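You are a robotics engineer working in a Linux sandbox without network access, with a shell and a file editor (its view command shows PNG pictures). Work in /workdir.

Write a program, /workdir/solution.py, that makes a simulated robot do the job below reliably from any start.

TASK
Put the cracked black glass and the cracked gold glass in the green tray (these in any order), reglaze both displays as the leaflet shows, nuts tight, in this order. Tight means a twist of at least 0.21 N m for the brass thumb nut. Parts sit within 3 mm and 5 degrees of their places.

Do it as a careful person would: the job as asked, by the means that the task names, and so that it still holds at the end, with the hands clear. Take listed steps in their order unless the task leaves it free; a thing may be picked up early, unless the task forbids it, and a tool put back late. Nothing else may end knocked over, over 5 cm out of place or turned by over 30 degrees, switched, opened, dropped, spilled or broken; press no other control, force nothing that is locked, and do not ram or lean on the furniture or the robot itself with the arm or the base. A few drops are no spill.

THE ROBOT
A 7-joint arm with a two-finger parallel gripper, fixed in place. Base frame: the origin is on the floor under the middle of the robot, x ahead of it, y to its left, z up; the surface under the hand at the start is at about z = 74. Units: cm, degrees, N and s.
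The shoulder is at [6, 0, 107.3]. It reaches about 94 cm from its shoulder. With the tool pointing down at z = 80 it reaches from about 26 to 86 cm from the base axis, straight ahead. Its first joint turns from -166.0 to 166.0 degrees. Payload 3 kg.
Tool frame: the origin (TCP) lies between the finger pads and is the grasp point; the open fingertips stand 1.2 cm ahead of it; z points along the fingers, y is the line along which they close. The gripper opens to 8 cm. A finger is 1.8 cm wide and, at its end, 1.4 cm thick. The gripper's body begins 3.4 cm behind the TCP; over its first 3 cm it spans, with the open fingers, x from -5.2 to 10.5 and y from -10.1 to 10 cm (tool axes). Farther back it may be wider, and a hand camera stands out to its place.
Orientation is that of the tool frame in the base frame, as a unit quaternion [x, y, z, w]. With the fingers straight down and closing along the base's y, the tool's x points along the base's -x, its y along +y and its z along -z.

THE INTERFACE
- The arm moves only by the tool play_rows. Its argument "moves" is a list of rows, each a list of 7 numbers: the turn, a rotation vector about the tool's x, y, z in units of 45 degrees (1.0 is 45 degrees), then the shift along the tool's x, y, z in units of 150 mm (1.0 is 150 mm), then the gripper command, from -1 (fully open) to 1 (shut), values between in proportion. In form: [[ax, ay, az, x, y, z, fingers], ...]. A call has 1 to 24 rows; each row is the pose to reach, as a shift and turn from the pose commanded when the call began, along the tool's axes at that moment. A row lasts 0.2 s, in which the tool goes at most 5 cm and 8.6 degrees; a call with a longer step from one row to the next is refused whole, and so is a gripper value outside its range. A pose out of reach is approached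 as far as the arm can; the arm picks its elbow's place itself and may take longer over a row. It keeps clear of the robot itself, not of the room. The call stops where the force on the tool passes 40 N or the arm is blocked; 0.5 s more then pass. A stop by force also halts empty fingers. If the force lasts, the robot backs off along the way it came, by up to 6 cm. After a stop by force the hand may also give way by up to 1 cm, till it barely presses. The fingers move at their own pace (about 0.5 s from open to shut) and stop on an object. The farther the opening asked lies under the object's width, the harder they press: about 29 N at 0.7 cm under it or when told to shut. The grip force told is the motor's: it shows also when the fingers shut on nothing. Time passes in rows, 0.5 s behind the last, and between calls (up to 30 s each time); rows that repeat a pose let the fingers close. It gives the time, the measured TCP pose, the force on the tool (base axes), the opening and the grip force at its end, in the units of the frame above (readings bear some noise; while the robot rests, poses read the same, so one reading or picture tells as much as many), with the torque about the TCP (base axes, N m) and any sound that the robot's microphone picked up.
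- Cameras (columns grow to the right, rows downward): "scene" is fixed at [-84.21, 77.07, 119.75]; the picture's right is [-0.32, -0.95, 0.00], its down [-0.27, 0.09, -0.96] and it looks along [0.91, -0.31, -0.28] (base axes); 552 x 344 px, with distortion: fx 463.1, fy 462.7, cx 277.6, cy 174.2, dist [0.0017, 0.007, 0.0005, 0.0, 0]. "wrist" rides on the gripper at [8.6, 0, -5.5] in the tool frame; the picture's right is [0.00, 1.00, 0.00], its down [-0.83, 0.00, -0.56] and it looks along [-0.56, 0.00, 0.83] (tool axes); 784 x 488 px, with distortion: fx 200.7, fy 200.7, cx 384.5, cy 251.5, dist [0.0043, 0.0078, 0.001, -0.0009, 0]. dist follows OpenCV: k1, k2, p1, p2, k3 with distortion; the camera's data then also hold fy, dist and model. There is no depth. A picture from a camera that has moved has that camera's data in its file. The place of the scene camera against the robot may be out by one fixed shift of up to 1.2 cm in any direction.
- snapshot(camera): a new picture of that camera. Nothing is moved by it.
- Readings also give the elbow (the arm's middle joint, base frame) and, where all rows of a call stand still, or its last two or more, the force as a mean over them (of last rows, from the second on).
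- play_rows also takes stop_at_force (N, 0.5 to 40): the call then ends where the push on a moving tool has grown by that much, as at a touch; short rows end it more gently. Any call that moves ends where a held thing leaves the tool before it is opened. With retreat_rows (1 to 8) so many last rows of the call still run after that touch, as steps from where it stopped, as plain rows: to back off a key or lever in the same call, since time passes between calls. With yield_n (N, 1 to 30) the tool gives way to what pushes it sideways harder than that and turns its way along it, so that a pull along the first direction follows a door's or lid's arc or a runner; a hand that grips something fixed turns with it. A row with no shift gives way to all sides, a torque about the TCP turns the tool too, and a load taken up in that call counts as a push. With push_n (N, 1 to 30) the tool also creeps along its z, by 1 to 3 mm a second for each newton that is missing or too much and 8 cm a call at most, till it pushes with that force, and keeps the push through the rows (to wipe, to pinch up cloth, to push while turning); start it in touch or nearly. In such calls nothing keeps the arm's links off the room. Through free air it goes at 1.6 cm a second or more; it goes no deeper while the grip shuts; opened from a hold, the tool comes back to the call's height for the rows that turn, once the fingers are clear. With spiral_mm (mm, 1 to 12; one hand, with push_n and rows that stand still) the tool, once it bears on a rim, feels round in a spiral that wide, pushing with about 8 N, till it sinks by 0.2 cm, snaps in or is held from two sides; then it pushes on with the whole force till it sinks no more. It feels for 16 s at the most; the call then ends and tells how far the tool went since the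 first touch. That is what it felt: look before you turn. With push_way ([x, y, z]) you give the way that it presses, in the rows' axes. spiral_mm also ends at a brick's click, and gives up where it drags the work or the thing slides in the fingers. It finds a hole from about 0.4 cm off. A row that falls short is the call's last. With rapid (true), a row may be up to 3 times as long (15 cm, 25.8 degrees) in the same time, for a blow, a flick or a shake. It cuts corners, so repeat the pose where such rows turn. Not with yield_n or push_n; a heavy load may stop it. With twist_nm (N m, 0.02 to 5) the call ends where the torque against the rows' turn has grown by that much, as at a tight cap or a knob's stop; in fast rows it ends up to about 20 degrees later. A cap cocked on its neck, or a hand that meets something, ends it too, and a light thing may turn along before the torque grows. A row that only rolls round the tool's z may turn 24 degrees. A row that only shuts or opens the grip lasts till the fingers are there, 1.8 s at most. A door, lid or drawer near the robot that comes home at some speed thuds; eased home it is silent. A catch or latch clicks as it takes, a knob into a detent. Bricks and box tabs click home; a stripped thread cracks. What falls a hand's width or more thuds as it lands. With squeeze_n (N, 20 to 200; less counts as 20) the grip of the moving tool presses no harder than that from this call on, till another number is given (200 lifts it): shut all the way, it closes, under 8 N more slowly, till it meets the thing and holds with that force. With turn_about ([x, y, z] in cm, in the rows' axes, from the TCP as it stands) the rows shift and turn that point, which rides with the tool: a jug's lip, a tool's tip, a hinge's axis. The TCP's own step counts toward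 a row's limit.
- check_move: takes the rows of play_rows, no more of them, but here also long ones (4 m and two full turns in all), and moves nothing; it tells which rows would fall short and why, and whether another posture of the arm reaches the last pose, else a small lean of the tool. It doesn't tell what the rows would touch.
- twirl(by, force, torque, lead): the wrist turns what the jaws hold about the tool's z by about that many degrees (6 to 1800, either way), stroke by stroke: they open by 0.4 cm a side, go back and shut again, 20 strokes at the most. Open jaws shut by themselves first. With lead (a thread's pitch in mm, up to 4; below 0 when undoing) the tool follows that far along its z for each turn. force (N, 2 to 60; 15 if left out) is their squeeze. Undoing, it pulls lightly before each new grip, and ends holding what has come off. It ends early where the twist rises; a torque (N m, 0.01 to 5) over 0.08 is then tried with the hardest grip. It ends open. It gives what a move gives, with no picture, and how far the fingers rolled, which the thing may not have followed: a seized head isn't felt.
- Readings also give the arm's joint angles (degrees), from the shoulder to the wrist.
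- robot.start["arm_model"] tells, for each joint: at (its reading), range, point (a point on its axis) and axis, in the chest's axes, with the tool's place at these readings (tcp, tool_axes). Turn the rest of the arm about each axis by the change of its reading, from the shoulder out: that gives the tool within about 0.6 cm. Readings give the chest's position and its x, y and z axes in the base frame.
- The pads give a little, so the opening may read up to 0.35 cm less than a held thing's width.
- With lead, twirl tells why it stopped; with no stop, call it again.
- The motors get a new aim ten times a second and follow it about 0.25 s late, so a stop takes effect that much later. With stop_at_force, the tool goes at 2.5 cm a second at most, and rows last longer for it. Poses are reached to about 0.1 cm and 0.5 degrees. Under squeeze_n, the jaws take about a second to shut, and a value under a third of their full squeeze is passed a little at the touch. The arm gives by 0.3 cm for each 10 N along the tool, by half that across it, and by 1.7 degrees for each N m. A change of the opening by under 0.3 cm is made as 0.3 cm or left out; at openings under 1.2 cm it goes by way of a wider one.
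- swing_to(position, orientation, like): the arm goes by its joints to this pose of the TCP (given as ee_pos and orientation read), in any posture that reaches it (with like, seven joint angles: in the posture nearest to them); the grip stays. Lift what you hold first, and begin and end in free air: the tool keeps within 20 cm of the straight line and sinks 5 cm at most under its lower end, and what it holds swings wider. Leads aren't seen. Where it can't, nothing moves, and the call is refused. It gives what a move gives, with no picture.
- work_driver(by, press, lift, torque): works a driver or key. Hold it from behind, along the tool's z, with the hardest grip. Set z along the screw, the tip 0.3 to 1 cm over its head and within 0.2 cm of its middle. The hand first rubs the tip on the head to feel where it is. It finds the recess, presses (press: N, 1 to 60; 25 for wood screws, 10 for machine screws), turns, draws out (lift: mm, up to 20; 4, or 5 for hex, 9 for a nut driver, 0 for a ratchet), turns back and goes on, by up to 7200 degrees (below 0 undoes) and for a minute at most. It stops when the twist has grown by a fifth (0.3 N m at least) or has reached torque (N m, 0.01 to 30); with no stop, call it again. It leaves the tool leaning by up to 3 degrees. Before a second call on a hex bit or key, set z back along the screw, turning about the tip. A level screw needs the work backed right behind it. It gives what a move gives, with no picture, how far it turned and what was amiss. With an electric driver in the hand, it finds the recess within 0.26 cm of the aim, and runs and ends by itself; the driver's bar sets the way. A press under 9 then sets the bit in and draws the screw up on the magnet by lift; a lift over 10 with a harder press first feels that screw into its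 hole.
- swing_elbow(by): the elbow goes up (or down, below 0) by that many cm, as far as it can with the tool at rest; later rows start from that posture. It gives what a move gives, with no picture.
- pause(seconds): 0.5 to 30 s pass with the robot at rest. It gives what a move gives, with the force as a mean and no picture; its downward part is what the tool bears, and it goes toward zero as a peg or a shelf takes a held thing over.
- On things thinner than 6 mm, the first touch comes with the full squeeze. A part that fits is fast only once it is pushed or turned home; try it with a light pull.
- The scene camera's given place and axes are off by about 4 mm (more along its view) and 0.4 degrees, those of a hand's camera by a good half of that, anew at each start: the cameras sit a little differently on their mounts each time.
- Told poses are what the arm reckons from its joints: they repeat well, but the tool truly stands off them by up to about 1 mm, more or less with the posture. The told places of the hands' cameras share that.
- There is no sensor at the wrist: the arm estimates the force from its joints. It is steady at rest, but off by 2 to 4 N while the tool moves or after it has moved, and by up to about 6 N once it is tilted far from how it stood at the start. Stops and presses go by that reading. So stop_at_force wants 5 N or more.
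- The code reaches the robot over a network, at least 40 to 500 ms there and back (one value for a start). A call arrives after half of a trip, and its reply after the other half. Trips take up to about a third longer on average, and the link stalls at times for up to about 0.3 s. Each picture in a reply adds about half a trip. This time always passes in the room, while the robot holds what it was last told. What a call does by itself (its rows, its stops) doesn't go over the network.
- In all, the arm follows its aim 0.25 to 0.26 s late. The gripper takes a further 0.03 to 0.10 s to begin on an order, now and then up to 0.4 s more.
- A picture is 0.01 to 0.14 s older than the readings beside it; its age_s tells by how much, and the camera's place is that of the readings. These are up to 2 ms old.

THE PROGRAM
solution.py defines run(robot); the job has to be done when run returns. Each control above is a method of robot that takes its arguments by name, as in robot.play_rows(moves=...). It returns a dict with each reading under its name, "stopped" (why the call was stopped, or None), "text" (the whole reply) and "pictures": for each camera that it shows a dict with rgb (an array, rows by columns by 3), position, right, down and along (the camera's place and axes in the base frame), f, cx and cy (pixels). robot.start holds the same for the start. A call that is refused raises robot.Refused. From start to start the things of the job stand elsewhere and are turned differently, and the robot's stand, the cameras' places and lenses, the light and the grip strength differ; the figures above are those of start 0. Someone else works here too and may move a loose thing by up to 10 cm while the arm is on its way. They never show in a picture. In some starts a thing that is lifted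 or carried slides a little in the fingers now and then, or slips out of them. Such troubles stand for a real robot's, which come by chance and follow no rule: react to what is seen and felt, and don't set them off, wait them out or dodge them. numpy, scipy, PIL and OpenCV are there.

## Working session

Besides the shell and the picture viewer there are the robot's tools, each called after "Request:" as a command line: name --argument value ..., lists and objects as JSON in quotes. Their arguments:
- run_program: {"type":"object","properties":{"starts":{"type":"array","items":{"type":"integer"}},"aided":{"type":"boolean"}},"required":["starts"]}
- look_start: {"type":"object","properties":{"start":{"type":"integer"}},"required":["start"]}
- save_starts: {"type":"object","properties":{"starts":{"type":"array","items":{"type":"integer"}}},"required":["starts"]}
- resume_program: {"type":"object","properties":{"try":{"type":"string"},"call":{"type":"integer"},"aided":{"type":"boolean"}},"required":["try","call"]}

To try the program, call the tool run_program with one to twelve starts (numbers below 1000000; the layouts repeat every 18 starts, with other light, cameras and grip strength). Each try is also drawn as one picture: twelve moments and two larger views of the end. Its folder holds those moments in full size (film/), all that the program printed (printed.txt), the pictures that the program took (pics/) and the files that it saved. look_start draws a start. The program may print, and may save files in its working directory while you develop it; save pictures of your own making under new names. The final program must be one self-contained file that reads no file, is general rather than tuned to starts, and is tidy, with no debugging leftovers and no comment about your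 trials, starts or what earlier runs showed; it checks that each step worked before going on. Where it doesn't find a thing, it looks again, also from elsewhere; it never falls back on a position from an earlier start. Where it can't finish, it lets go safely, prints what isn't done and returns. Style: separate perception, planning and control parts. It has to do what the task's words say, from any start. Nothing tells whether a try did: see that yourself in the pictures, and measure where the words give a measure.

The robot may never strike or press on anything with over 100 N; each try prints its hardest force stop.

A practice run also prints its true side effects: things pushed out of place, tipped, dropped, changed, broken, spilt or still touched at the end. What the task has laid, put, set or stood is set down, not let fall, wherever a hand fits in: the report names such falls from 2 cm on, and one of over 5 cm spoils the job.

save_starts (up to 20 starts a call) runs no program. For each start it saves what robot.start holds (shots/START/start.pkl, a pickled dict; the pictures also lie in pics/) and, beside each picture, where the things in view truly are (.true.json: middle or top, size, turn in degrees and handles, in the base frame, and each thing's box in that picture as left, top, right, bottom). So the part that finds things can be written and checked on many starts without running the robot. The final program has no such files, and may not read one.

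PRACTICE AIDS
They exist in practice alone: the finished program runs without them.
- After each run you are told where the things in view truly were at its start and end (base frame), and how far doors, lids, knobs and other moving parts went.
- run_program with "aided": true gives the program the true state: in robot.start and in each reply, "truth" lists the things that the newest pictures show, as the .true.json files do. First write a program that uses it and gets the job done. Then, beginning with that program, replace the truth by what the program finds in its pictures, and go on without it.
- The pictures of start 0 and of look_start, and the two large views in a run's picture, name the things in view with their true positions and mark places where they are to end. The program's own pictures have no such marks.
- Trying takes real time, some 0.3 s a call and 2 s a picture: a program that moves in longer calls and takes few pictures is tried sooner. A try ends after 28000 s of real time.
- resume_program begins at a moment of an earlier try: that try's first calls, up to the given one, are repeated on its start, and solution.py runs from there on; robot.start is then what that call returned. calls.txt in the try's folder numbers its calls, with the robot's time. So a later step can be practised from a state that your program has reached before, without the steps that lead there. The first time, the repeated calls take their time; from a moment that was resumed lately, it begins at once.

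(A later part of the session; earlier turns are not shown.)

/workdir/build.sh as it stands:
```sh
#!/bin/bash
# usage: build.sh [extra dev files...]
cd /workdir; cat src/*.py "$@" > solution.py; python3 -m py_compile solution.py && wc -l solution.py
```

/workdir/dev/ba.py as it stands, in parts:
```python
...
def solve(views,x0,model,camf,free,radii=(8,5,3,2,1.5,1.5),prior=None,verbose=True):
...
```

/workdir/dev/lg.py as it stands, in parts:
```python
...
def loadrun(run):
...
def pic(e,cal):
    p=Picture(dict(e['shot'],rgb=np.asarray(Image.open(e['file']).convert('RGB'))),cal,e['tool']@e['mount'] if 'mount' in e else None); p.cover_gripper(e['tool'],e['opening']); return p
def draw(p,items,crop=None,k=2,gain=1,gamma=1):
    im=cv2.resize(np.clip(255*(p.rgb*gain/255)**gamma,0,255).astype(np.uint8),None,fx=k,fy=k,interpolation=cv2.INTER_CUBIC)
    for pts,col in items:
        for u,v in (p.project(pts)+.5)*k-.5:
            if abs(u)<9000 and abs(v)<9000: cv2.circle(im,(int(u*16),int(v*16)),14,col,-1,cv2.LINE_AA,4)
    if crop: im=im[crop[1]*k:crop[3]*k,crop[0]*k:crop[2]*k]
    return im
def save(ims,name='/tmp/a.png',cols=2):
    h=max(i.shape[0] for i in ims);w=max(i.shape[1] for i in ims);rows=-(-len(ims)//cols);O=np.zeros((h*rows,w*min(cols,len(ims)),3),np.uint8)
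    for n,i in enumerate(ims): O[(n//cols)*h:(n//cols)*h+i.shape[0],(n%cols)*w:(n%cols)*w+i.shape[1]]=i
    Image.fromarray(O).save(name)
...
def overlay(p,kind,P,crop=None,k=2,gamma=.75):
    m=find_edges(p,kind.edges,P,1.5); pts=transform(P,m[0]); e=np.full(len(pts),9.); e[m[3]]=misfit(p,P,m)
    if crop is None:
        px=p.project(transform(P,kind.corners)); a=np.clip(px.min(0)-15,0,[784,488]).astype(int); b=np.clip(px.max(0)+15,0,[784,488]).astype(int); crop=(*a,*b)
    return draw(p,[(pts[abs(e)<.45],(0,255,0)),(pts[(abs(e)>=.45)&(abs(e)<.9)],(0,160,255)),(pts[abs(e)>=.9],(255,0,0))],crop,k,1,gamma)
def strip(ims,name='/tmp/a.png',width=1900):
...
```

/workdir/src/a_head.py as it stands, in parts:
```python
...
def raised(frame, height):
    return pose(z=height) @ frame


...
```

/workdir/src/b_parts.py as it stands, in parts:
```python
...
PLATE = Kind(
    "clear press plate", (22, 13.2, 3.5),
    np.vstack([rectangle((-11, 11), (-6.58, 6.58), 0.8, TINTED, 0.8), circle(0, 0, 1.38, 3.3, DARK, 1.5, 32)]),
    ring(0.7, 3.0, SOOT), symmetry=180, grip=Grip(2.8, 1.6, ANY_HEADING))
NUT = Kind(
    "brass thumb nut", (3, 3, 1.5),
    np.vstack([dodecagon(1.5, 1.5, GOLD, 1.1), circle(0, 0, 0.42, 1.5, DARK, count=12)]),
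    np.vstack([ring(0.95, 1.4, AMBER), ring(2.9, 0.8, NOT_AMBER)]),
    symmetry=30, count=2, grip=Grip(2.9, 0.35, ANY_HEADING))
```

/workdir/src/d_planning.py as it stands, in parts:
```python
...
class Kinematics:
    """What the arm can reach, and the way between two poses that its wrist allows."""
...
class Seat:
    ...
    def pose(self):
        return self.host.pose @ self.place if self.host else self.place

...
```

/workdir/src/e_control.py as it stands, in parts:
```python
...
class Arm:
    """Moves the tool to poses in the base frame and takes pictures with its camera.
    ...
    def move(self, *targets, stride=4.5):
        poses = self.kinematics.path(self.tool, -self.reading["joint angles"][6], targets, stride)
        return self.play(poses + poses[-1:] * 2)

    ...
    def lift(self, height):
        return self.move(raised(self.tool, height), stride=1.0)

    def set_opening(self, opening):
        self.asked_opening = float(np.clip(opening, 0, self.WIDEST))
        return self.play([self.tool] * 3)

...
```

```bash
cd /workdir && awk 'NR>290' runs/016_start1/trace.txt | cut -c1-130; cat > /tmp/t.py <<'EOF'
exec(open('dev/lg.py').read())
M,cal,E=loadrun('016_start1')
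ims=[]
for c,k in ((343,PLATE),(349,PLATE),(356,PLATE),(373,PLATE),(654,PLATE),(671,NUT)):
    e=[e for e in E if e['call']==c][0]; p=pic(e,cal); ims.append(overlay(p,k,e['fits'][-1][2],(84,0,684,400) if k is PLATE else (284,200,484,400),k=1 if k is PLATE else 3,gamma=1))
strip(ims)
EOF
python3 /tmp/t.py
```

```text
  #883 gap 0.10 (-9.81 -0.01 2.35 y-2.8 t0.0,-0.1)
  #884 twirl 180 rolled 180.0 strokes 3 z80.02 q7 -25.5 t1643.0 
  #890 gap -0.12 (9.78 -0.02 2.13 y2.3 t0.1,-0.1)
  #891 twirl 180 rolled 180.0 strokes 2 z79.8 q7 118.5 t1662.4 
  #901 gap 0.03 (-9.81 -0.01 2.28 y0.7 t0.1,-0.1)
  #902 twirl 180 rolled 180.0 strokes 4 z79.91 q7 -31.2 t1712.7 
  #909 gap -0.10 (9.78 -0.02 2.15 y0.8 t0.1,-0.1)
  #910 twirl 180 rolled 180.0 strokes 2 z79.82 q7 118.9 t1734.5 
  #920 gap -0.06 (-9.82 -0.02 2.19 y0.6 t0.1,-0.1)
  #921 twirl 180 rolled 180.0 strokes 3 z79.91 q7 -31.0 t1779.8 
  #928 gap -0.10 (9.77 -0.02 2.15 y0.5 t0.1,-0.1)
  #929 twirl 180 rolled 180.0 strokes 2 z79.88 q7 118.6 t1801.4 
  #939 gap -0.05 (-9.81 -0.01 2.20 y15.3 t0.0,-0.0)
  #940 twirl 180 rolled 180.0 strokes 3 z79.88 q7 -31.1 t1845.8 
  #947 gap -0.11 (9.78 -0.02 2.14 y1.7 t0.1,-0.1)
  #948 twirl 180 rolled 180.0 strokes 2 z79.89 q7 118.8 t1866.6 
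  #958 gap -0.07 (-9.81 -0.02 2.18 y15.6 t0.0,-0.1)
  #959 twirl 180 rolled 180.0 strokes 3 z79.9 q7 -32.0 t1911.6 
  #966 gap -0.20 (9.78 -0.01 2.05 y0.7 t0.1,-0.1)
  #967 twirl 180 rolled 180.0 strokes 2 z79.76 q7 118.3 t1933.5 
  #977 gap -0.08 (-9.82 -0.02 2.17 y14.2 t0.1,-0.1)
  #978 twirl 180 rolled 180.0 strokes 3 z79.83 q7 -31.9 t1979.0 
  #985 gap -0.17 (9.78 -0.01 2.08 y-1.2 t0.0,-0.0)
  #986 twirl 180 rolled 180.0 strokes 2 z79.82 q7 119.1 t2000.0 
  put_back holding=False
real 2251s cpu 70s pictures 240
```

View /tmp/a.png

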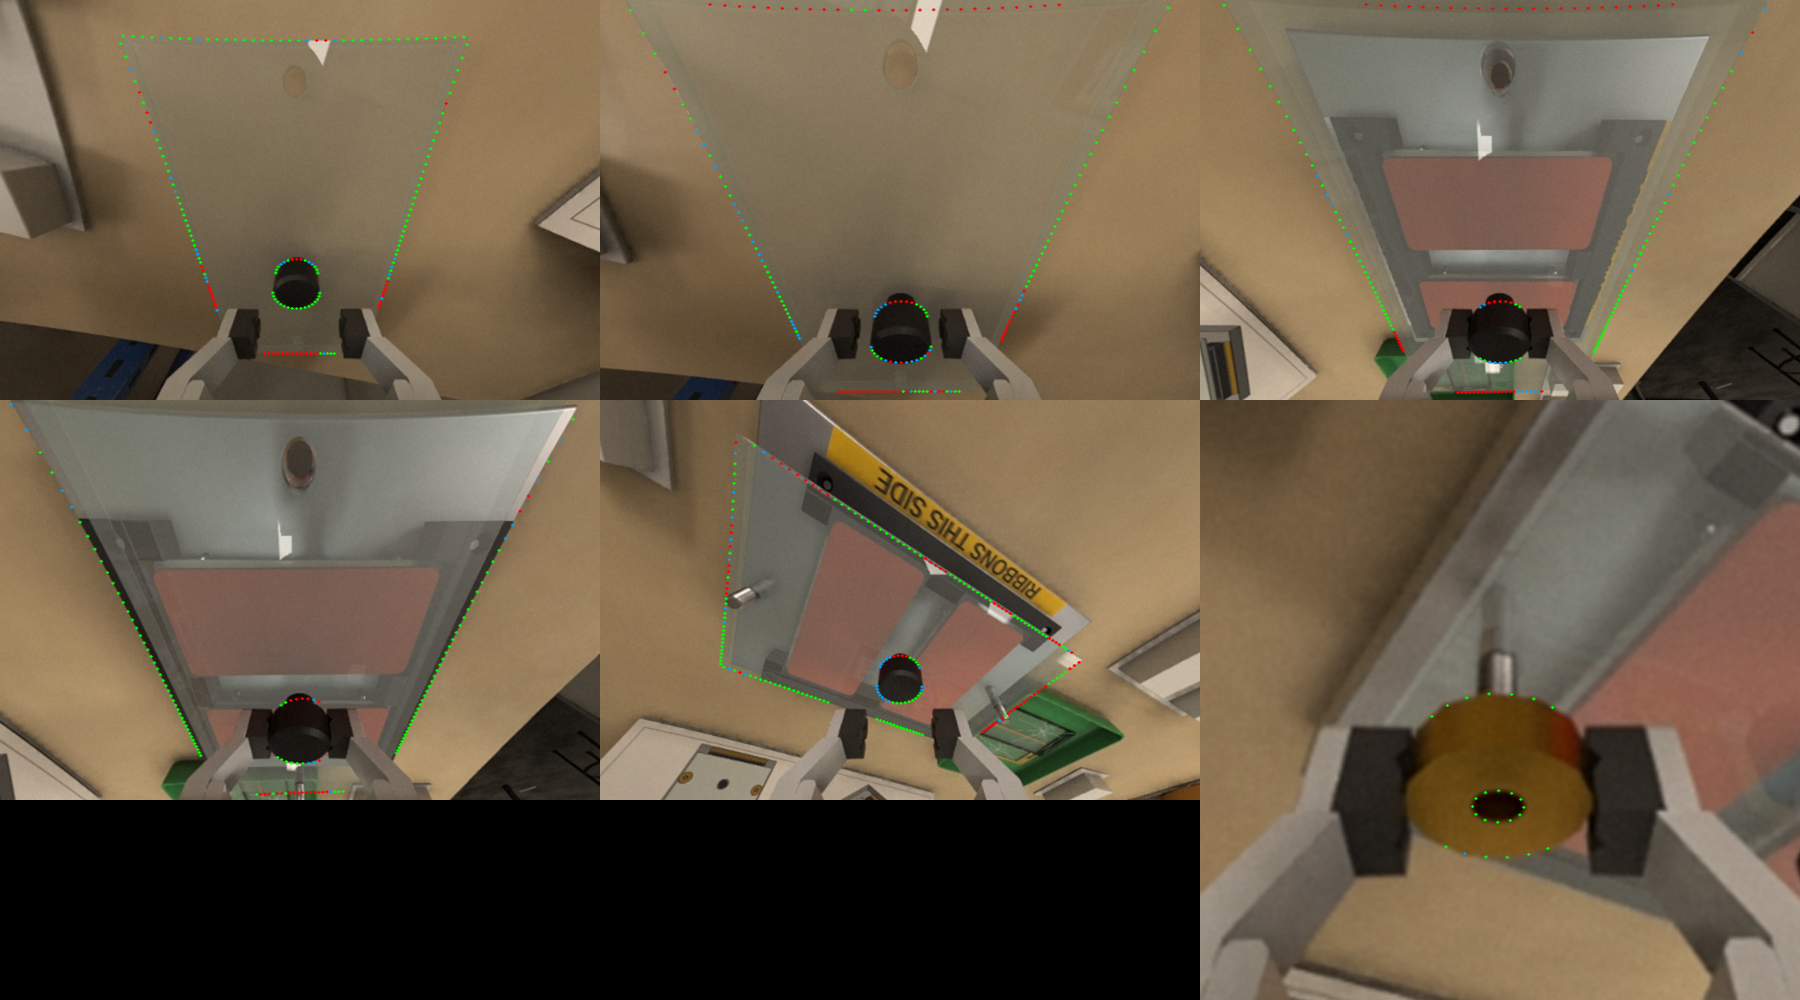

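```bash
cd /workdir && cat > dev/exp4.py <<'EOF'


def run(robot):
    np.set_printoptions(precision=2, suppress=True, linewidth=170)
    arm = Arm.__new__(Arm); arm.robot = robot; arm.reading = robot.start
    arm.kinematics = Kinematics.__new__(Kinematics); arm.kinematics.shoulder = np.array([6, 0, 107.3])
    arm.asked_opening = 5.0
    def st(tag):
        r = robot.snapshot(camera='wrist'); T = [t for t in r['truth'] if 'gold' in t['name']]
        rel = T and np.linalg.solve(arm.tool, np.r_[T[0]['centre'], 1])[:3]
        print(tag, arm.reading['t'], arm.reading['grip_width'], arm.reading['gripper_force'], rel, T and T[0].get('tilt'), (arm.reading.get('stopped') or '')[:60])
    st('start'); home = arm.tool
    for i in range(2):
        arm.reading = robot.pause(seconds=8); st('pause')
    for i in range(6):
        if arm.move(raised(home, 2), pose(25, 3, 2) @ home, stride=3.0): st('DROP out'); break
        st('out')
        if arm.move(raised(home, 2), stride=3.0): st('DROP back'); break
EOF
./build.sh dev/exp4.py; grep -n "twirl" dev/exp[23].py | cut -c1-220
```

```text
1262 solution.py
dev/exp3.py:15:        arm.reading=robot.twirl(by=1800,force=15,torque=.35,lead=1.25); say('twirl'); t=arm.reading['text']; print(t[t.index('fingers rolled'):])
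```

Request:
resume_program --try "016_start3" --call 40 --aided true

```text
start 3: the program ran to its end; ended at 103 s after 7 calls; force stops 0; side effects: cracked gold glass was let fall 5 cm into its place; picture: runs/017_start3/film.png
truly, at the start (base frame, cm): cracked black glass middle [38.9, 36.4, 76.8], turned -86.0 degrees; scrap top [66.1, 29.1, 74.4], turned -93.0 degrees; cracked gold glass middle [39.6, 27.2, 76.8], turned -86.0 degrees; bare display middle [37.3, 36.2, 76.6], turned -86.0 degrees; new white glass middle [44.0, -15.2, 76.6], turned -85.0 degrees; orange press pad middle [40.3, 46.1, 76.7], turned -108.0 degrees; black guide bar middle [67.6, 5.7, 74.7], turned -108.0 degrees; bare display middle [38.0, 27.1, 76.6], turned -86.0 degrees; new white glass middle [44.7, -24.4, 76.6], turned -85.0 degrees; orange press pad middle [68.0, 47.1, 76.7], turned -101.0 degrees; black guide bar middle [36.2, 6.2, 74.7], turned 108.0 degrees; clear press plate middle [63.8, -22.3, 75.7], turned 112.0 degrees; brass thumb nut middle [33.0, -27.8, 74.7], turned 129.0 degrees; brass thumb nut middle [32.5, -17.7, 74.7], turned 82.0 degrees; display rest middle [37.6, 31.7, 75.2], turned -86.0 degrees; press pad rest middle [40.3, 46.1, 75.2], turned -108.0 degrees
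truly, at the end (base frame, cm): cracked black glass middle [38.9, 36.4, 76.8], turned -86.0 degrees; scrap top [66.1, 29.1, 74.4], turned -93.0 degrees; cracked gold glass middle [55.6, 29.2, 75.8], turned -85.0 degrees; bare display middle [37.3, 36.2, 76.6], turned -86.0 degrees; new white glass middle [44.0, -15.2, 76.6], turned -85.0 degrees; orange press pad middle [40.3, 46.1, 76.7], turned -108.0 degrees; black guide bar middle [67.6, 5.7, 74.7], turned -108.0 degrees; bare display middle [38.0, 27.1, 76.6], turned -86.0 degrees; new white glass middle [44.7, -24.4, 76.6], turned -85.0 degrees; orange press pad middle [68.0, 47.1, 76.7], turned -101.0 degrees; black guide bar middle [36.2, 6.2, 74.7], turned 108.0 degrees; clear press plate middle [63.8, -22.3, 75.7], turned 112.0 degrees; brass thumb nut middle [33.0, -27.8, 74.7], turned 129.0 degrees; brass thumb nut middle [32.5, -17.7, 74.7], turned 82.0 degrees; green tray middle [66.1, 29.1, 75.2], turned -93.0 degrees; press pad rest middle [68.0, 47.1, 75.2], turned -101.0 degrees
start 81.6 5.67 37.2 [-0.   -0.01  0.92] 0 
pause 90.6 5.67 37.8 [-0.    0.    0.92] 0 
pause 99.5 5.67 37.2 [-0.    0.    0.92] 0 
DROP out 102.5 5.0 0.1 [-3.92  0.15  5.86] 15 stopped in row 11: the held thing left the tool; the command
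```

```bash
cd /workdir && python3 - <<'EOF'
s=open('dev/exp4.py').read()
s=s[:s.index("    for i in range(2):")]+'''    arm.move(raised(home, 2), stride=0.5); st('up')
    for i in range(1, 13):
        if arm.move(pose(2 * i, 0.2 * i, 2) @ home, stride=0.5): st(f'DROP at {2*i}'); break
        st(f'{2*i}')
'''
open('dev/exp4.py','w').write(s)
EOF
./build.sh dev/exp4.py
```

```text
1260 solution.py
```

Request:
resume_program --try "016_start3" --call 40 --aided true

```text
start 3: the program ran to its end; ended at 120 s after 27 calls; force stops 0; side effects: gp cracked1 is still touched; picture: runs/018_start3/film.png
truly, at the start (base frame, cm): cracked black glass middle [38.9, 36.4, 76.8], turned -86.0 degrees; scrap top [66.1, 29.1, 74.4], turned -93.0 degrees; cracked gold glass middle [39.6, 27.2, 76.8], turned -86.0 degrees; bare display middle [37.3, 36.2, 76.6], turned -86.0 degrees; new white glass middle [44.0, -15.2, 76.6], turned -85.0 degrees; orange press pad middle [40.3, 46.1, 76.7], turned -108.0 degrees; black guide bar middle [67.6, 5.7, 74.7], turned -108.0 degrees; bare display middle [38.0, 27.1, 76.6], turned -86.0 degrees; new white glass middle [44.7, -24.4, 76.6], turned -85.0 degrees; orange press pad middle [68.0, 47.1, 76.7], turned -101.0 degrees; black guide bar middle [36.2, 6.2, 74.7], turned 108.0 degrees; clear press plate middle [63.8, -22.3, 75.7], turned 112.0 degrees; brass thumb nut middle [33.0, -27.8, 74.7], turned 129.0 degrees; brass thumb nut middle [32.5, -17.7, 74.7], turned 82.0 degrees; display rest middle [37.6, 31.7, 75.2], turned -86.0 degrees; press pad rest middle [40.3, 46.1, 75.2], turned -108.0 degrees
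truly, at the end (base frame, cm): cracked black glass middle [38.9, 36.4, 76.8], turned -86.0 degrees; scrap top [66.1, 29.1, 74.4], turned -93.0 degrees; cracked gold glass middle [63.5, 29.6, 80.8], turned -86.0 degrees; bare display middle [37.3, 36.2, 76.6], turned -86.0 degrees; new white glass middle [44.0, -15.2, 76.6], turned -85.0 degrees; orange press pad middle [40.3, 46.1, 76.7], turned -108.0 degrees; black guide bar middle [67.6, 5.7, 74.7], turned -108.0 degrees; bare display middle [38.0, 27.1, 76.6], turned -86.0 degrees; new white glass middle [44.7, -24.4, 76.6], turned -85.0 degrees; orange press pad middle [68.0, 47.1, 76.7], turned -101.0 degrees; black guide bar middle [36.2, 6.2, 74.7], turned 108.0 degrees; clear press plate middle [63.8, -22.3, 75.7], turned 112.0 degrees; brass thumb nut middle [33.0, -27.8, 74.7], turned 129.0 degrees; brass thumb nut middle [32.5, -17.7, 74.7], turned 82.0 degrees; green tray middle [66.1, 29.1, 75.2], turned -93.0 degrees; press pad rest middle [68.0, 47.1, 75.2], turned -101.0 degrees
start 81.6 5.67 37.2 [-0.   -0.01  0.92] 0 
up 84.4 5.67 37.0 [-0.06  0.03  0.86] 0 
2 87.1 5.67 37.0 [-0.1   0.06  0.86] 0 
4 90.1 5.67 36.8 [-0.08 -0.02  0.91] 0 
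6 93.1 5.67 37.1 [-0.07 -0.01  0.9 ] 0 
8 96.1 5.67 37.4 [-0.05 -0.02  0.88] 0 
10 98.8 5.67 37.8 [-0.04  0.02  0.95] 0 
12 101.5 5.67 37.4 [-0.11 -0.03  0.91] 0 
14 104.5 5.67 37.6 [-0.04  0.04  0.88] 0 
16 107.5 5.67 37.7 [-0.1  0.   0.9] 0 
18 110.5 5.67 37.3 [-0.05  0.06  0.9 ] 0 
20 113.3 5.67 37.2 [-0.07 -0.02  0.92] 0 
22 116.2 5.67 37.5 [-0.09 -0.    0.83] 0 
24 119.2 5.67 37.6 [-0.11 -0.03  0.89] 0
```

```bash
cd /workdir && python3 - <<'EOF'
s=open('dev/exp4.py').read()
s=s[:s.index("    arm.move(raised(home, 2), stride=0.5)")]+'''    def go(tag, *T, stride):
        r = arm.move(*T, stride=stride); st(tag); return r
    up = raised(home, 2)
    legs = [('up', [up], 3.0)] + [(f'x{x} s{s}', [pose(x, 0.1 * x) @ up], s) for x, s in
            ((6, 3), (0, 3), (25, 1), (0, 1), (25, 1.5), (0, 1.5), (25, 2), (0, 2), (25, 3), (0, 3), (25, 4.5), (0, 4.5))]
    for tag, T, s in legs:
        if go(tag, *T, stride=s): break
'''
open('dev/exp4.py','w').write(s)
EOF
./build.sh dev/exp4.py
```

```text
1263 solution.py
```

Request:
resume_program --try "016_start3" --call 40 --aided true

```text
start 3: the program ran to its end; ended at 136 s after 29 calls; force stops 0; side effects: gp cracked1 is still touched; picture: runs/019_start3/film.png
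truly, at the start (base frame, cm): cracked black glass middle [38.9, 36.4, 76.8], turned -86.0 degrees; scrap top [66.1, 29.1, 74.4], turned -93.0 degrees; cracked gold glass middle [39.6, 27.2, 76.8], turned -86.0 degrees; bare display middle [37.3, 36.2, 76.6], turned -86.0 degrees; new white glass middle [44.0, -15.2, 76.6], turned -85.0 degrees; orange press pad middle [40.3, 46.1, 76.7], turned -108.0 degrees; black guide bar middle [67.6, 5.7, 74.7], turned -108.0 degrees; bare display middle [38.0, 27.1, 76.6], turned -86.0 degrees; new white glass middle [44.7, -24.4, 76.6], turned -85.0 degrees; orange press pad middle [68.0, 47.1, 76.7], turned -101.0 degrees; black guide bar middle [36.2, 6.2, 74.7], turned 108.0 degrees; clear press plate middle [63.8, -22.3, 75.7], turned 112.0 degrees; brass thumb nut middle [33.0, -27.8, 74.7], turned 129.0 degrees; brass thumb nut middle [32.5, -17.7, 74.7], turned 82.0 degrees; display rest middle [37.6, 31.7, 75.2], turned -86.0 degrees; press pad rest middle [40.3, 46.1, 75.2], turned -108.0 degrees
truly, at the end (base frame, cm): cracked black glass middle [38.9, 36.4, 76.8], turned -86.0 degrees; scrap top [66.1, 29.1, 74.4], turned -93.0 degrees; cracked gold glass middle [39.5, 27.3, 80.9], turned -86.0 degrees; bare display middle [37.3, 36.2, 76.6], turned -86.0 degrees; new white glass middle [44.0, -15.2, 76.6], turned -85.0 degrees; orange press pad middle [40.3, 46.1, 76.7], turned -108.0 degrees; black guide bar middle [67.6, 5.7, 74.7], turned -108.0 degrees; bare display middle [38.0, 27.1, 76.6], turned -86.0 degrees; new white glass middle [44.7, -24.4, 76.6], turned -85.0 degrees; orange press pad middle [68.0, 47.1, 76.7], turned -101.0 degrees; black guide bar middle [36.2, 6.2, 74.7], turned 108.0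 degrees; clear press plate middle [63.8, -22.3, 75.7], turned 112.0 degrees; brass thumb nut middle [33.0, -27.8, 74.7], turned 129.0 degrees; brass thumb nut middle [32.5, -17.7, 74.7], turned 82.0 degrees; display rest middle [37.6, 31.7, 75.2], turned -86.0 degrees; press pad rest middle [40.3, 46.1, 75.2], turned -108.0 degrees
start 81.6 5.67 37.2 [-0.   -0.01  0.92] 0 
up 83.2 5.67 37.0 [-0.06 -0.01  0.84] 0 
x6 s3 84.9 5.67 37.0 [-0.05 -0.    0.88] 0 
x0 s3 86.7 5.67 36.8 [-0.01  0.02  0.88] 0 
x25 s1 94.5 5.67 37.8 [-0.11 -0.01  0.87] 0 
x0 s1 102.3 5.67 37.6 [-0.07  0.04  0.92] 0 
x25 s1.5 107.7 5.67 37.3 [-0.06  0.05  0.85] 0 
x0 s1.5 113.0 5.67 37.9 [-0.04  0.05  0.94] 0 
x25 s2 117.6 5.67 37.6 [-0.08  0.04  0.92] 0 
x0 s2 122.2 5.67 37.2 [-0.08  0.05  0.91] 0 
x25 s3 125.9 5.67 37.1 [-0.02 -0.01  0.86] 0 
x0 s3 129.7 5.67 37.6 [-0.1   0.03  0.84] 0 
x25 s4.5 132.8 5.67 37.7 [-0.03  0.06  0.9 ] 0 
x0 s4.5 136.1 5.67 37.7 [-0.08  0.    0.87] 0
```

```bash
cd /workdir && python3 - <<'EOF'
s=open('dev/exp4.py').read()
s=s[:s.index("    legs = [")]+'''    legs = [('wiggle', [raised(home, .5), home], 3.0)] + [('out', [up, pose(25, 3, 2) @ home], 3.0), ('back', [up, home], 3.0)] * 8
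    for tag, T, s in legs:
        if go(tag, *T, stride=s): break
'''
open('dev/exp4.py','w').write(s)
EOF
./build.sh dev/exp4.py
```

```text
1262 solution.py
```

Request:
resume_program --try "016_start3" --call 40 --aided true

```text
start 3: the program ran to its end; ended at 122 s after 23 calls; force stops 0; side effects: cracked gold glass was let fall 5 cm into its place; picture: runs/020_start3/film.png
truly, at the start (base frame, cm): cracked black glass middle [38.9, 36.4, 76.8], turned -86.0 degrees; scrap top [66.1, 29.1, 74.4], turned -93.0 degrees; cracked gold glass middle [39.6, 27.2, 76.8], turned -86.0 degrees; bare display middle [37.3, 36.2, 76.6], turned -86.0 degrees; new white glass middle [44.0, -15.2, 76.6], turned -85.0 degrees; orange press pad middle [40.3, 46.1, 76.7], turned -108.0 degrees; black guide bar middle [67.6, 5.7, 74.7], turned -108.0 degrees; bare display middle [38.0, 27.1, 76.6], turned -86.0 degrees; new white glass middle [44.7, -24.4, 76.6], turned -85.0 degrees; orange press pad middle [68.0, 47.1, 76.7], turned -101.0 degrees; black guide bar middle [36.2, 6.2, 74.7], turned 108.0 degrees; clear press plate middle [63.8, -22.3, 75.7], turned 112.0 degrees; brass thumb nut middle [33.0, -27.8, 74.7], turned 129.0 degrees; brass thumb nut middle [32.5, -17.7, 74.7], turned 82.0 degrees; display rest middle [37.6, 31.7, 75.2], turned -86.0 degrees; press pad rest middle [40.3, 46.1, 75.2], turned -108.0 degrees
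truly, at the end (base frame, cm): cracked black glass middle [38.9, 36.4, 76.8], turned -86.0 degrees; scrap top [66.1, 29.1, 74.4], turned -93.0 degrees; cracked gold glass middle [53.2, 29.1, 75.4], turned -86.0 degrees; bare display middle [37.3, 36.2, 76.6], turned -86.0 degrees; new white glass middle [44.0, -15.2, 76.6], turned -85.0 degrees; orange press pad middle [40.3, 46.1, 76.7], turned -108.0 degrees; black guide bar middle [67.6, 5.7, 74.7], turned -108.0 degrees; bare display middle [38.0, 27.1, 76.6], turned -86.0 degrees; new white glass middle [44.7, -24.4, 76.6], turned -85.0 degrees; orange press pad middle [68.0, 47.1, 76.7], turned -101.0 degrees; black guide bar middle [36.2, 6.2, 74.7], turned 108.0 degrees; clear press plate middle [63.8, -22.3, 75.7], turned 112.0 degrees; brass thumb nut middle [33.0, -27.8, 74.7], turned 129.0 degrees; brass thumb nut middle [32.5, -17.7, 74.7], turned 82.0 degrees; display rest middle [37.6, 31.7, 75.2], turned -86.0 degrees; green tray middle [66.1, 29.1, 75.2], turned -93.0 degrees
start 81.6 5.67 37.2 [-0.   -0.01  0.92] 0 
wiggle 83.4 5.67 37.8 [-0.02 -0.01  0.92] 0 
out 87.3 5.67 37.1 [-0.03  0.05  0.87] 0 
back 91.3 5.67 37.2 [-0.1   0.05  0.89] 0 
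out 95.2 5.67 37.2 [-0.05  0.04  0.9 ] 0 
back 99.2 5.67 37.3 [-0.11  0.01  0.92] 0 
out 103.1 5.67 37.7 [-0.01 -0.03  0.87] 0 
back 107.1 5.67 37.6 [-0.07  0.05  0.92] 0 
out 111.1 5.67 37.4 [-0.1   0.04  0.91] 0 
back 115.0 5.67 37.7 [-0.03 -0.03  0.89] 0 
out 119.0 5.67 36.9 [-0.13 -0.02  0.92] 0 
back 121.2 5.0 0.0 [ 2.89 -0.42  6.32] 12 stopped in row 7: the held thing left the tool; the commande
```

```bash
cd /workdir && python3 - <<'EOF'
s=open('dev/exp4.py').read()
s=s.replace("'gold' in t['name']]","'guide bar' in t['name'] and t['centre'][2] > 76]").replace("arm.asked_opening = 5.0","arm.asked_opening = 1.6")
s=s[:s.index("    legs = [")]+'''    up = raised(home, 1.0)
    for i in range(30):
        if arm.move(up, pose(-18, 15, 1) @ home, stride=3.0) or arm.move(up, home, stride=3.0): st(f'DROP {i}'); break
        if i % 5 == 0: st(f'{i}')
'''
open('dev/exp5.py','w').write(s)
EOF
./build.sh dev/exp5.py
```

```text
1263 solution.py
```

Request:
resume_program --try "015_start3" --call 142 --aided true

```text
start 3: the program ran to its end; ended at 340 s after 32 calls; force stops 0; side effects: none; picture: runs/021_start3/film.png
truly, at the start (base frame, cm): cracked black glass middle [38.9, 36.4, 76.8], turned -86.0 degrees; scrap top [66.1, 29.1, 74.4], turned -93.0 degrees; cracked gold glass middle [39.6, 27.2, 76.8], turned -86.0 degrees; bare display middle [37.3, 36.2, 76.6], turned -86.0 degrees; new white glass middle [44.0, -15.2, 76.6], turned -85.0 degrees; orange press pad middle [40.3, 46.1, 76.7], turned -108.0 degrees; black guide bar middle [67.6, 5.7, 74.7], turned -108.0 degrees; bare display middle [38.0, 27.1, 76.6], turned -86.0 degrees; new white glass middle [44.7, -24.4, 76.6], turned -85.0 degrees; orange press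 pad middle [68.0, 47.1, 76.7], turned -101.0 degrees; black guide bar middle [36.2, 6.2, 74.7], turned 108.0 degrees; clear press plate middle [63.8, -22.3, 75.7], turned 112.0 degrees; brass thumb nut middle [33.0, -27.8, 74.7], turned 129.0 degrees; brass thumb nut middle [32.5, -17.7, 74.7], turned 82.0 degrees; display rest middle [37.6, 31.7, 75.2], turned -86.0 degrees; press pad rest middle [40.3, 46.1, 75.2], turned -108.0 degrees
truly, at the end (base frame, cm): cracked black glass middle [66.1, 27.3, 74.7], turned 87.0 degrees; scrap top [66.1, 29.1, 74.4], turned -93.0 degrees; cracked gold glass middle [66.3, 30.7, 74.5], turned 87.0 degrees; bare display middle [51.5, 10.2, 76.7], turned -90.0 degrees; new white glass middle [44.0, -15.2, 76.6], turned -85.0 degrees; orange press pad middle [40.3, 46.1, 76.7], turned -108.0 degrees; black guide bar middle [67.6, 5.7, 74.7], turned -108.0 degrees; bare display middle [51.5, 1.9, 76.7], turned -90.0 degrees; new white glass middle [44.7, -24.4, 76.6], turned -85.0 degrees; orange press pad middle [68.0, 47.1, 76.7], turned -101.0 degrees; black guide bar middle [41.1, 9.5, 74.7], turned 91.0 degrees; clear press plate middle [63.8, -22.3, 75.7], turned 112.0 degrees; brass thumb nut middle [33.0, -27.8, 74.7], turned 129.0 degrees; brass thumb nut middle [32.5, -17.7, 74.7], turned 82.0 degrees; bonding mould middle [51.5, 6.1, 76.8], turned -90.0 degrees; display rest middle [37.6, 31.7, 75.2], turned -86.0 degrees
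start 246.5 2.29 37.5 [-0.01 -0.02  1.36] 0 
0 253.9 2.29 36.9 [-0.08 -0.05  1.36] 0 
5 289.0 2.29 37.4 [-0.03  0.03  1.82] 0 
10 324.1 2.29 36.9 [ 0.   -0.03  1.86] 0 
DROP 13 340.1 1.62 0.0 [] [] stopped in row 6: the held thing left the tool; the commande
```

```bash
cd /workdir && cat > /tmp/t.py <<'EOF'
exec(open('dev/lg.py').read())
M,cal,E=loadrun('016_start1')
seen={}
for e in E:
    for t in e['truth']:
        if t['name'] not in seen: seen[t['name']]=t; print(t['name'],t['size'],t['foot_top_z'])
ims=[]
for c in (133,155,265,321,343,658):
    e=[e for e in E if e['call']==c][0]; ims.append(draw(pic(e,cal),[],k=1,gamma=.8))
M,cal,E=loadrun('016_start3'); ims[1]=draw(pic(E[-1],cal),[],k=1,gamma=.8); ims[4]=draw(pic(E[-3],cal),[],k=1,gamma=.8)
save(ims,cols=2)
EOF
python3 /tmp/t.py
```

```text
cracked black glass [5.8, 12.2, 0.2] [76.7, 76.9]Traceback (most recent call last):
  File "/tmp/t.py", line 6, in <module>
    if t['name'] not in seen: seen[t['name']]=t; print(t['name'],t['size'],t['foot_top_z'])
                                                                           ~^^^^^^^^^^^^^^
KeyError: 'foot_top_z'
```

View /tmp/a.png

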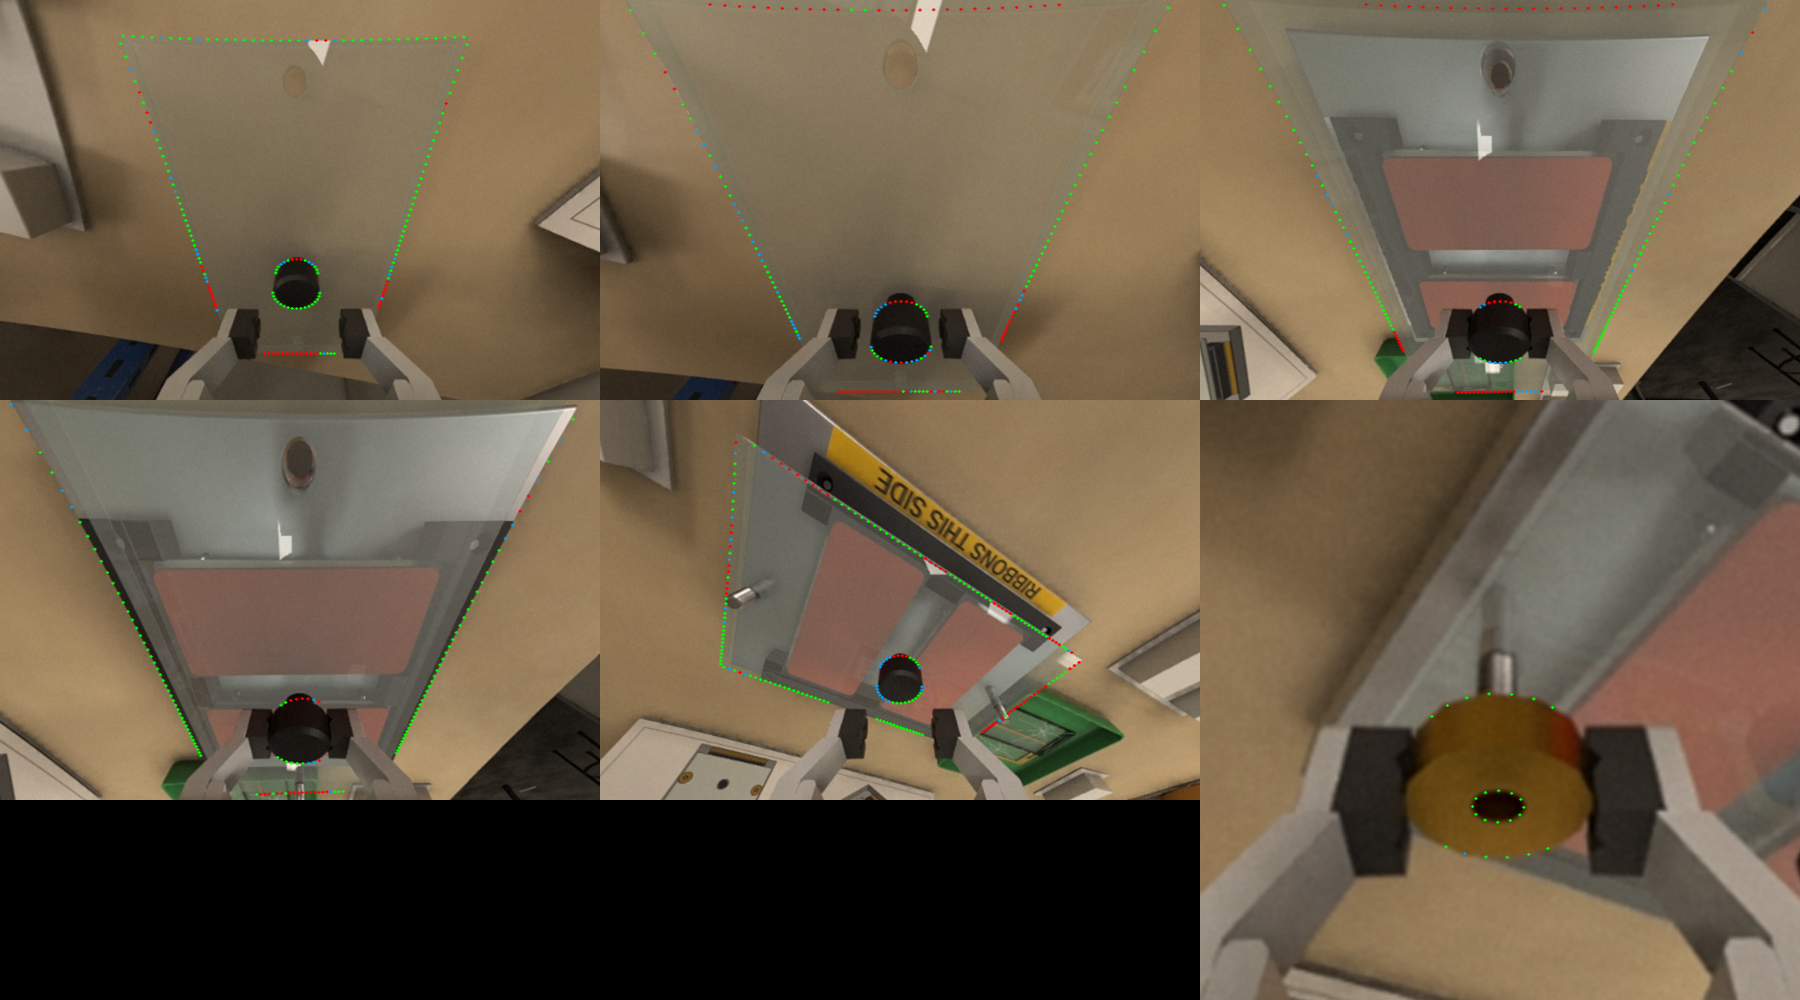

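```bash
cd /workdir && sed -i "s/print(t\['name'\],t\['size'\],t\['foot_top_z'\])/print(t['name'],t['size'],t.get('foot_top_z'))/" /tmp/t.py && python3 /tmp/t.py
```

```text
cracked black glass [5.8, 12.2, 0.2] [76.7, 76.9]
scrap [15.4, 14.4] None
cracked gold glass [5.8, 12.2, 0.2] [76.7, 76.9]
bare display [5.4, 11.2, 0.2] [76.5, 76.7]
new white glass [5.8, 12.2, 0.2] [76.5, 76.7]
orange press pad [5.6, 11.8, 0.4] [76.5, 76.9]
black guide bar [17.0, 2.4, 1.5] [74.0, 75.5]
clear press plate [22.0, 13.2, 3.5] [74.0, 77.5]
brass thumb nut [3.0, 3.0, 1.5] [74.0, 75.5]
display rest [14.0, 10.0, 2.5] [74.0, 76.5]
green tray [16.0, 15.0, 2.5] [74.0, 76.5]
bonding mould [23.0, 18.0, 5.7] [74.0, 79.7]
new glass rest [14.0, 10.0, 2.5] [74.0, 76.5]
press pad rest [5.6, 10.4, 2.5] [74.0, 76.5]
leaflet [42.0, 19.3, 26.5] [74.0, 100.5]
```

View /tmp/a.png

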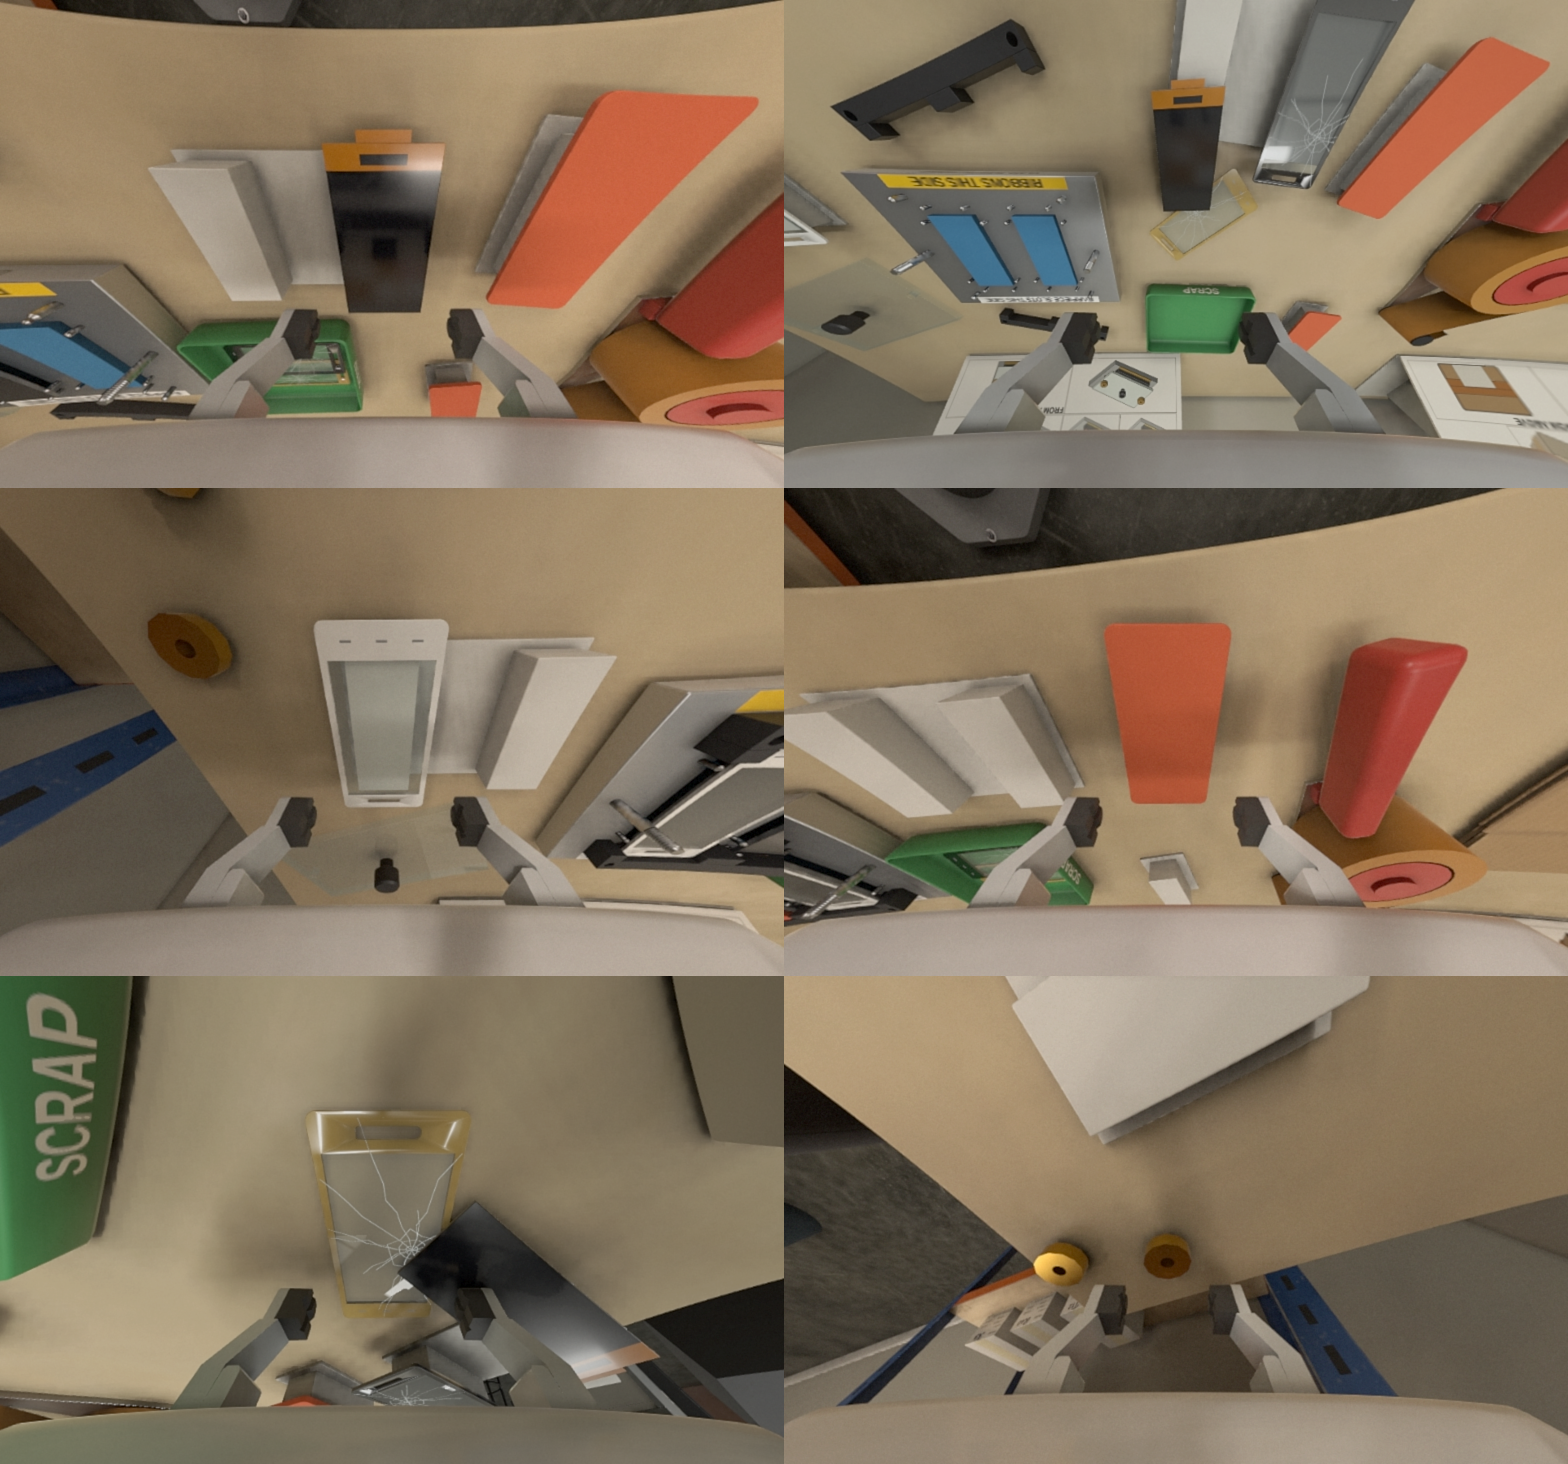

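```bash
cd /workdir && cat > dev/exp4.py <<'EOF'


def run(robot):
    np.set_printoptions(precision=2, suppress=True, linewidth=170)
    arm = Arm.__new__(Arm); arm.robot = robot; arm.reading = robot.start
    arm.kinematics = Kinematics.__new__(Kinematics); arm.kinematics.shoulder = np.array([6, 0, 107.3])
    last = [None]
    def st(tag):
        r = robot.snapshot(camera='wrist'); T = [t for t in r['truth'] if 'gold' in t['name']]
        rel = np.linalg.solve(arm.tool, np.r_[T[0]['centre'], 1])[:3] if T else np.zeros(3)
        v = np.r_[rel, T[0]['tilt'] / 10 if T else 0]
        if last[0] is None or abs(v - last[0]).max() > 0.17 or arm.reading.get('stopped'):
            print(tag, arm.reading['t'], arm.reading['grip_width'], v, (arm.reading.get('stopped') or '')[:40]); last[0] = v
    arm.asked_opening = 7.2
    arm.move(raised(arm.tool, -1.4), stride=.5); arm.set_opening(5.0); arm.lift(4)
    st('start'); home = arm.tool
    for i in range(60):
        r = arm.move(pose(*(home[:3, :3] @ [20, 0, 0])) @ home if i % 2 == 0 else home, stride=3.0); st(i)
        if r: break
EOF
./build.sh dev/exp4.py
```

```text
1263 solution.py
```

Request:
resume_program --try "016_start3" --call 38 --aided true

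```text
start 3: the program ran to its end; ended at 287 s after 124 calls; force stops 0; side effects: gp cracked1 is still touched; picture: runs/022_start3/film.png
truly, at the start (base frame, cm): cracked black glass middle [38.9, 36.4, 76.8], turned -86.0 degrees; scrap top [66.1, 29.1, 74.4], turned -93.0 degrees; cracked gold glass middle [39.6, 27.2, 76.8], turned -86.0 degrees; bare display middle [37.3, 36.2, 76.6], turned -86.0 degrees; new white glass middle [44.0, -15.2, 76.6], turned -85.0 degrees; orange press pad middle [40.3, 46.1, 76.7], turned -108.0 degrees; black guide bar middle [67.6, 5.7, 74.7], turned -108.0 degrees; bare display middle [38.0, 27.1, 76.6], turned -86.0 degrees; new white glass middle [44.7, -24.4, 76.6], turned -85.0 degrees; orange press pad middle [68.0, 47.1, 76.7], turned -101.0 degrees; black guide bar middle [36.2, 6.2, 74.7], turned 108.0 degrees; clear press plate middle [63.8, -22.3, 75.7], turned 112.0 degrees; brass thumb nut middle [33.0, -27.8, 74.7], turned 129.0 degrees; brass thumb nut middle [32.5, -17.7, 74.7], turned 82.0 degrees; display rest middle [37.6, 31.7, 75.2], turned -86.0 degrees; press pad rest middle [40.3, 46.1, 75.2], turned -108.0 degrees
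truly, at the end (base frame, cm): cracked black glass middle [38.9, 36.4, 76.8], turned -86.0 degrees; scrap top [66.1, 29.1, 74.4], turned -93.0 degrees; cracked gold glass middle [39.6, 27.0, 80.8], turned -86.0 degrees; bare display middle [37.3, 36.2, 76.6], turned -86.0 degrees; new white glass middle [44.0, -15.2, 76.6], turned -85.0 degrees; orange press pad middle [40.3, 46.1, 76.7], turned -108.0 degrees; bare display middle [38.0, 27.1, 76.6], turned -86.0 degrees; new white glass middle [44.7, -24.4, 76.6], turned -85.0 degrees; orange press pad middle [68.0, 47.1, 76.7], turned -101.0 degrees; black guide bar middle [36.2, 6.2, 74.7], turned 108.0 degrees; clear press plate middle [63.8, -22.3, 75.7], turned 112.0 degrees; brass thumb nut middle [33.0, -27.8, 74.7], turned 129.0 degrees; brass thumb nut middle [32.5, -17.7, 74.7], turned 82.0 degrees; display rest middle [37.6, 31.7, 75.2], turned -86.0 degrees; press pad rest middle [40.3, 46.1, 75.2], turned -108.0 degrees; bonding mould middle [51.5, 6.1, 76.8], turned -90.0 degrees
start 84.8 5.8 [-0.04 -0.01 -0.46  0.  ]
```

Request:
resume_program --try "016_start0" --call 38 --aided true

```text
start 0: the program ran to its end; ended at 93 s after 6 calls; force stops 0; side effects: cracked gold glass was let fall 3 cm into its place; picture: runs/023_start0/film.png
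truly, at the start (base frame, cm): cracked black glass middle [14.1, 47.9, 76.8], turned -59.0 degrees; scrap top [30.2, 59.8, 74.4], turned 132.0 degrees; cracked gold glass middle [18.8, 40.0, 76.8], turned -59.0 degrees; bare display middle [12.8, 47.1, 76.6], turned -59.0 degrees; new white glass middle [45.7, 15.6, 76.6], turned -53.0 degrees; orange press pad middle [6.9, 56.6, 76.7], turned -20.0 degrees; black guide bar middle [54.4, 40.1, 74.7], turned -30.0 degrees; bare display middle [17.5, 39.2, 76.6], turned -59.0 degrees; new white glass middle [51.3, 8.3, 76.6], turned -53.0 degrees; orange press pad middle [18.6, 67.9, 76.7], turned -56.0 degrees; black guide bar middle [28.2, 21.6, 74.7], turned -55.0 degrees; clear press plate middle [69.1, 22.5, 75.7], turned -36.0 degrees; brass thumb nut middle [65.1, 8.4, 74.7], turned 166.0 degrees; brass thumb nut middle [57.5, -3.8, 74.7], turned 20.0 degrees; display rest middle [15.1, 43.1, 75.2], turned -59.0 degrees; press pad rest middle [6.9, 56.6, 75.2], turned -20.0 degrees
truly, at the end (base frame, cm): cracked black glass middle [14.1, 47.9, 76.8], turned -59.0 degrees; scrap top [30.2, 59.8, 74.4], turned 132.0 degrees; cracked gold glass middle [24.4, 43.3, 76.0], turned -58.0 degrees; bare display middle [12.8, 47.1, 76.6], turned -59.0 degrees; new white glass middle [45.7, 15.6, 76.6], turned -53.0 degrees; orange press pad middle [6.9, 56.6, 76.7], turned -20.0 degrees; bare display middle [17.4, 39.2, 76.6], turned -59.0 degrees; new white glass middle [51.3, 8.3, 76.6], turned -53.0 degrees; orange press pad middle [18.6, 67.9, 76.7], turned -56.0 degrees; black guide bar middle [28.2, 21.6, 74.7], turned -55.0 degrees; clear press plate middle [69.1, 22.5, 75.7], turned -36.0 degrees;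 brass thumb nut middle [65.1, 8.4, 74.7], turned 166.0 degrees; brass thumb nut middle [57.5, -3.8, 74.7], turned 20.0 degrees; display rest middle [15.1, 43.1, 75.2], turned -59.0 degrees; green tray middle [30.2, 59.8, 75.2], turned 132.0 degrees; bonding mould middle [39.2, 33.7, 76.8], turned -45.0 degrees
start 89.9 5.8 [-0.01  0.02 -0.53  0.  ] 
0 92.0 4.76 [-3.71  0.07  4.3   1.8 ] stopped in row 6: the held thing left th
```

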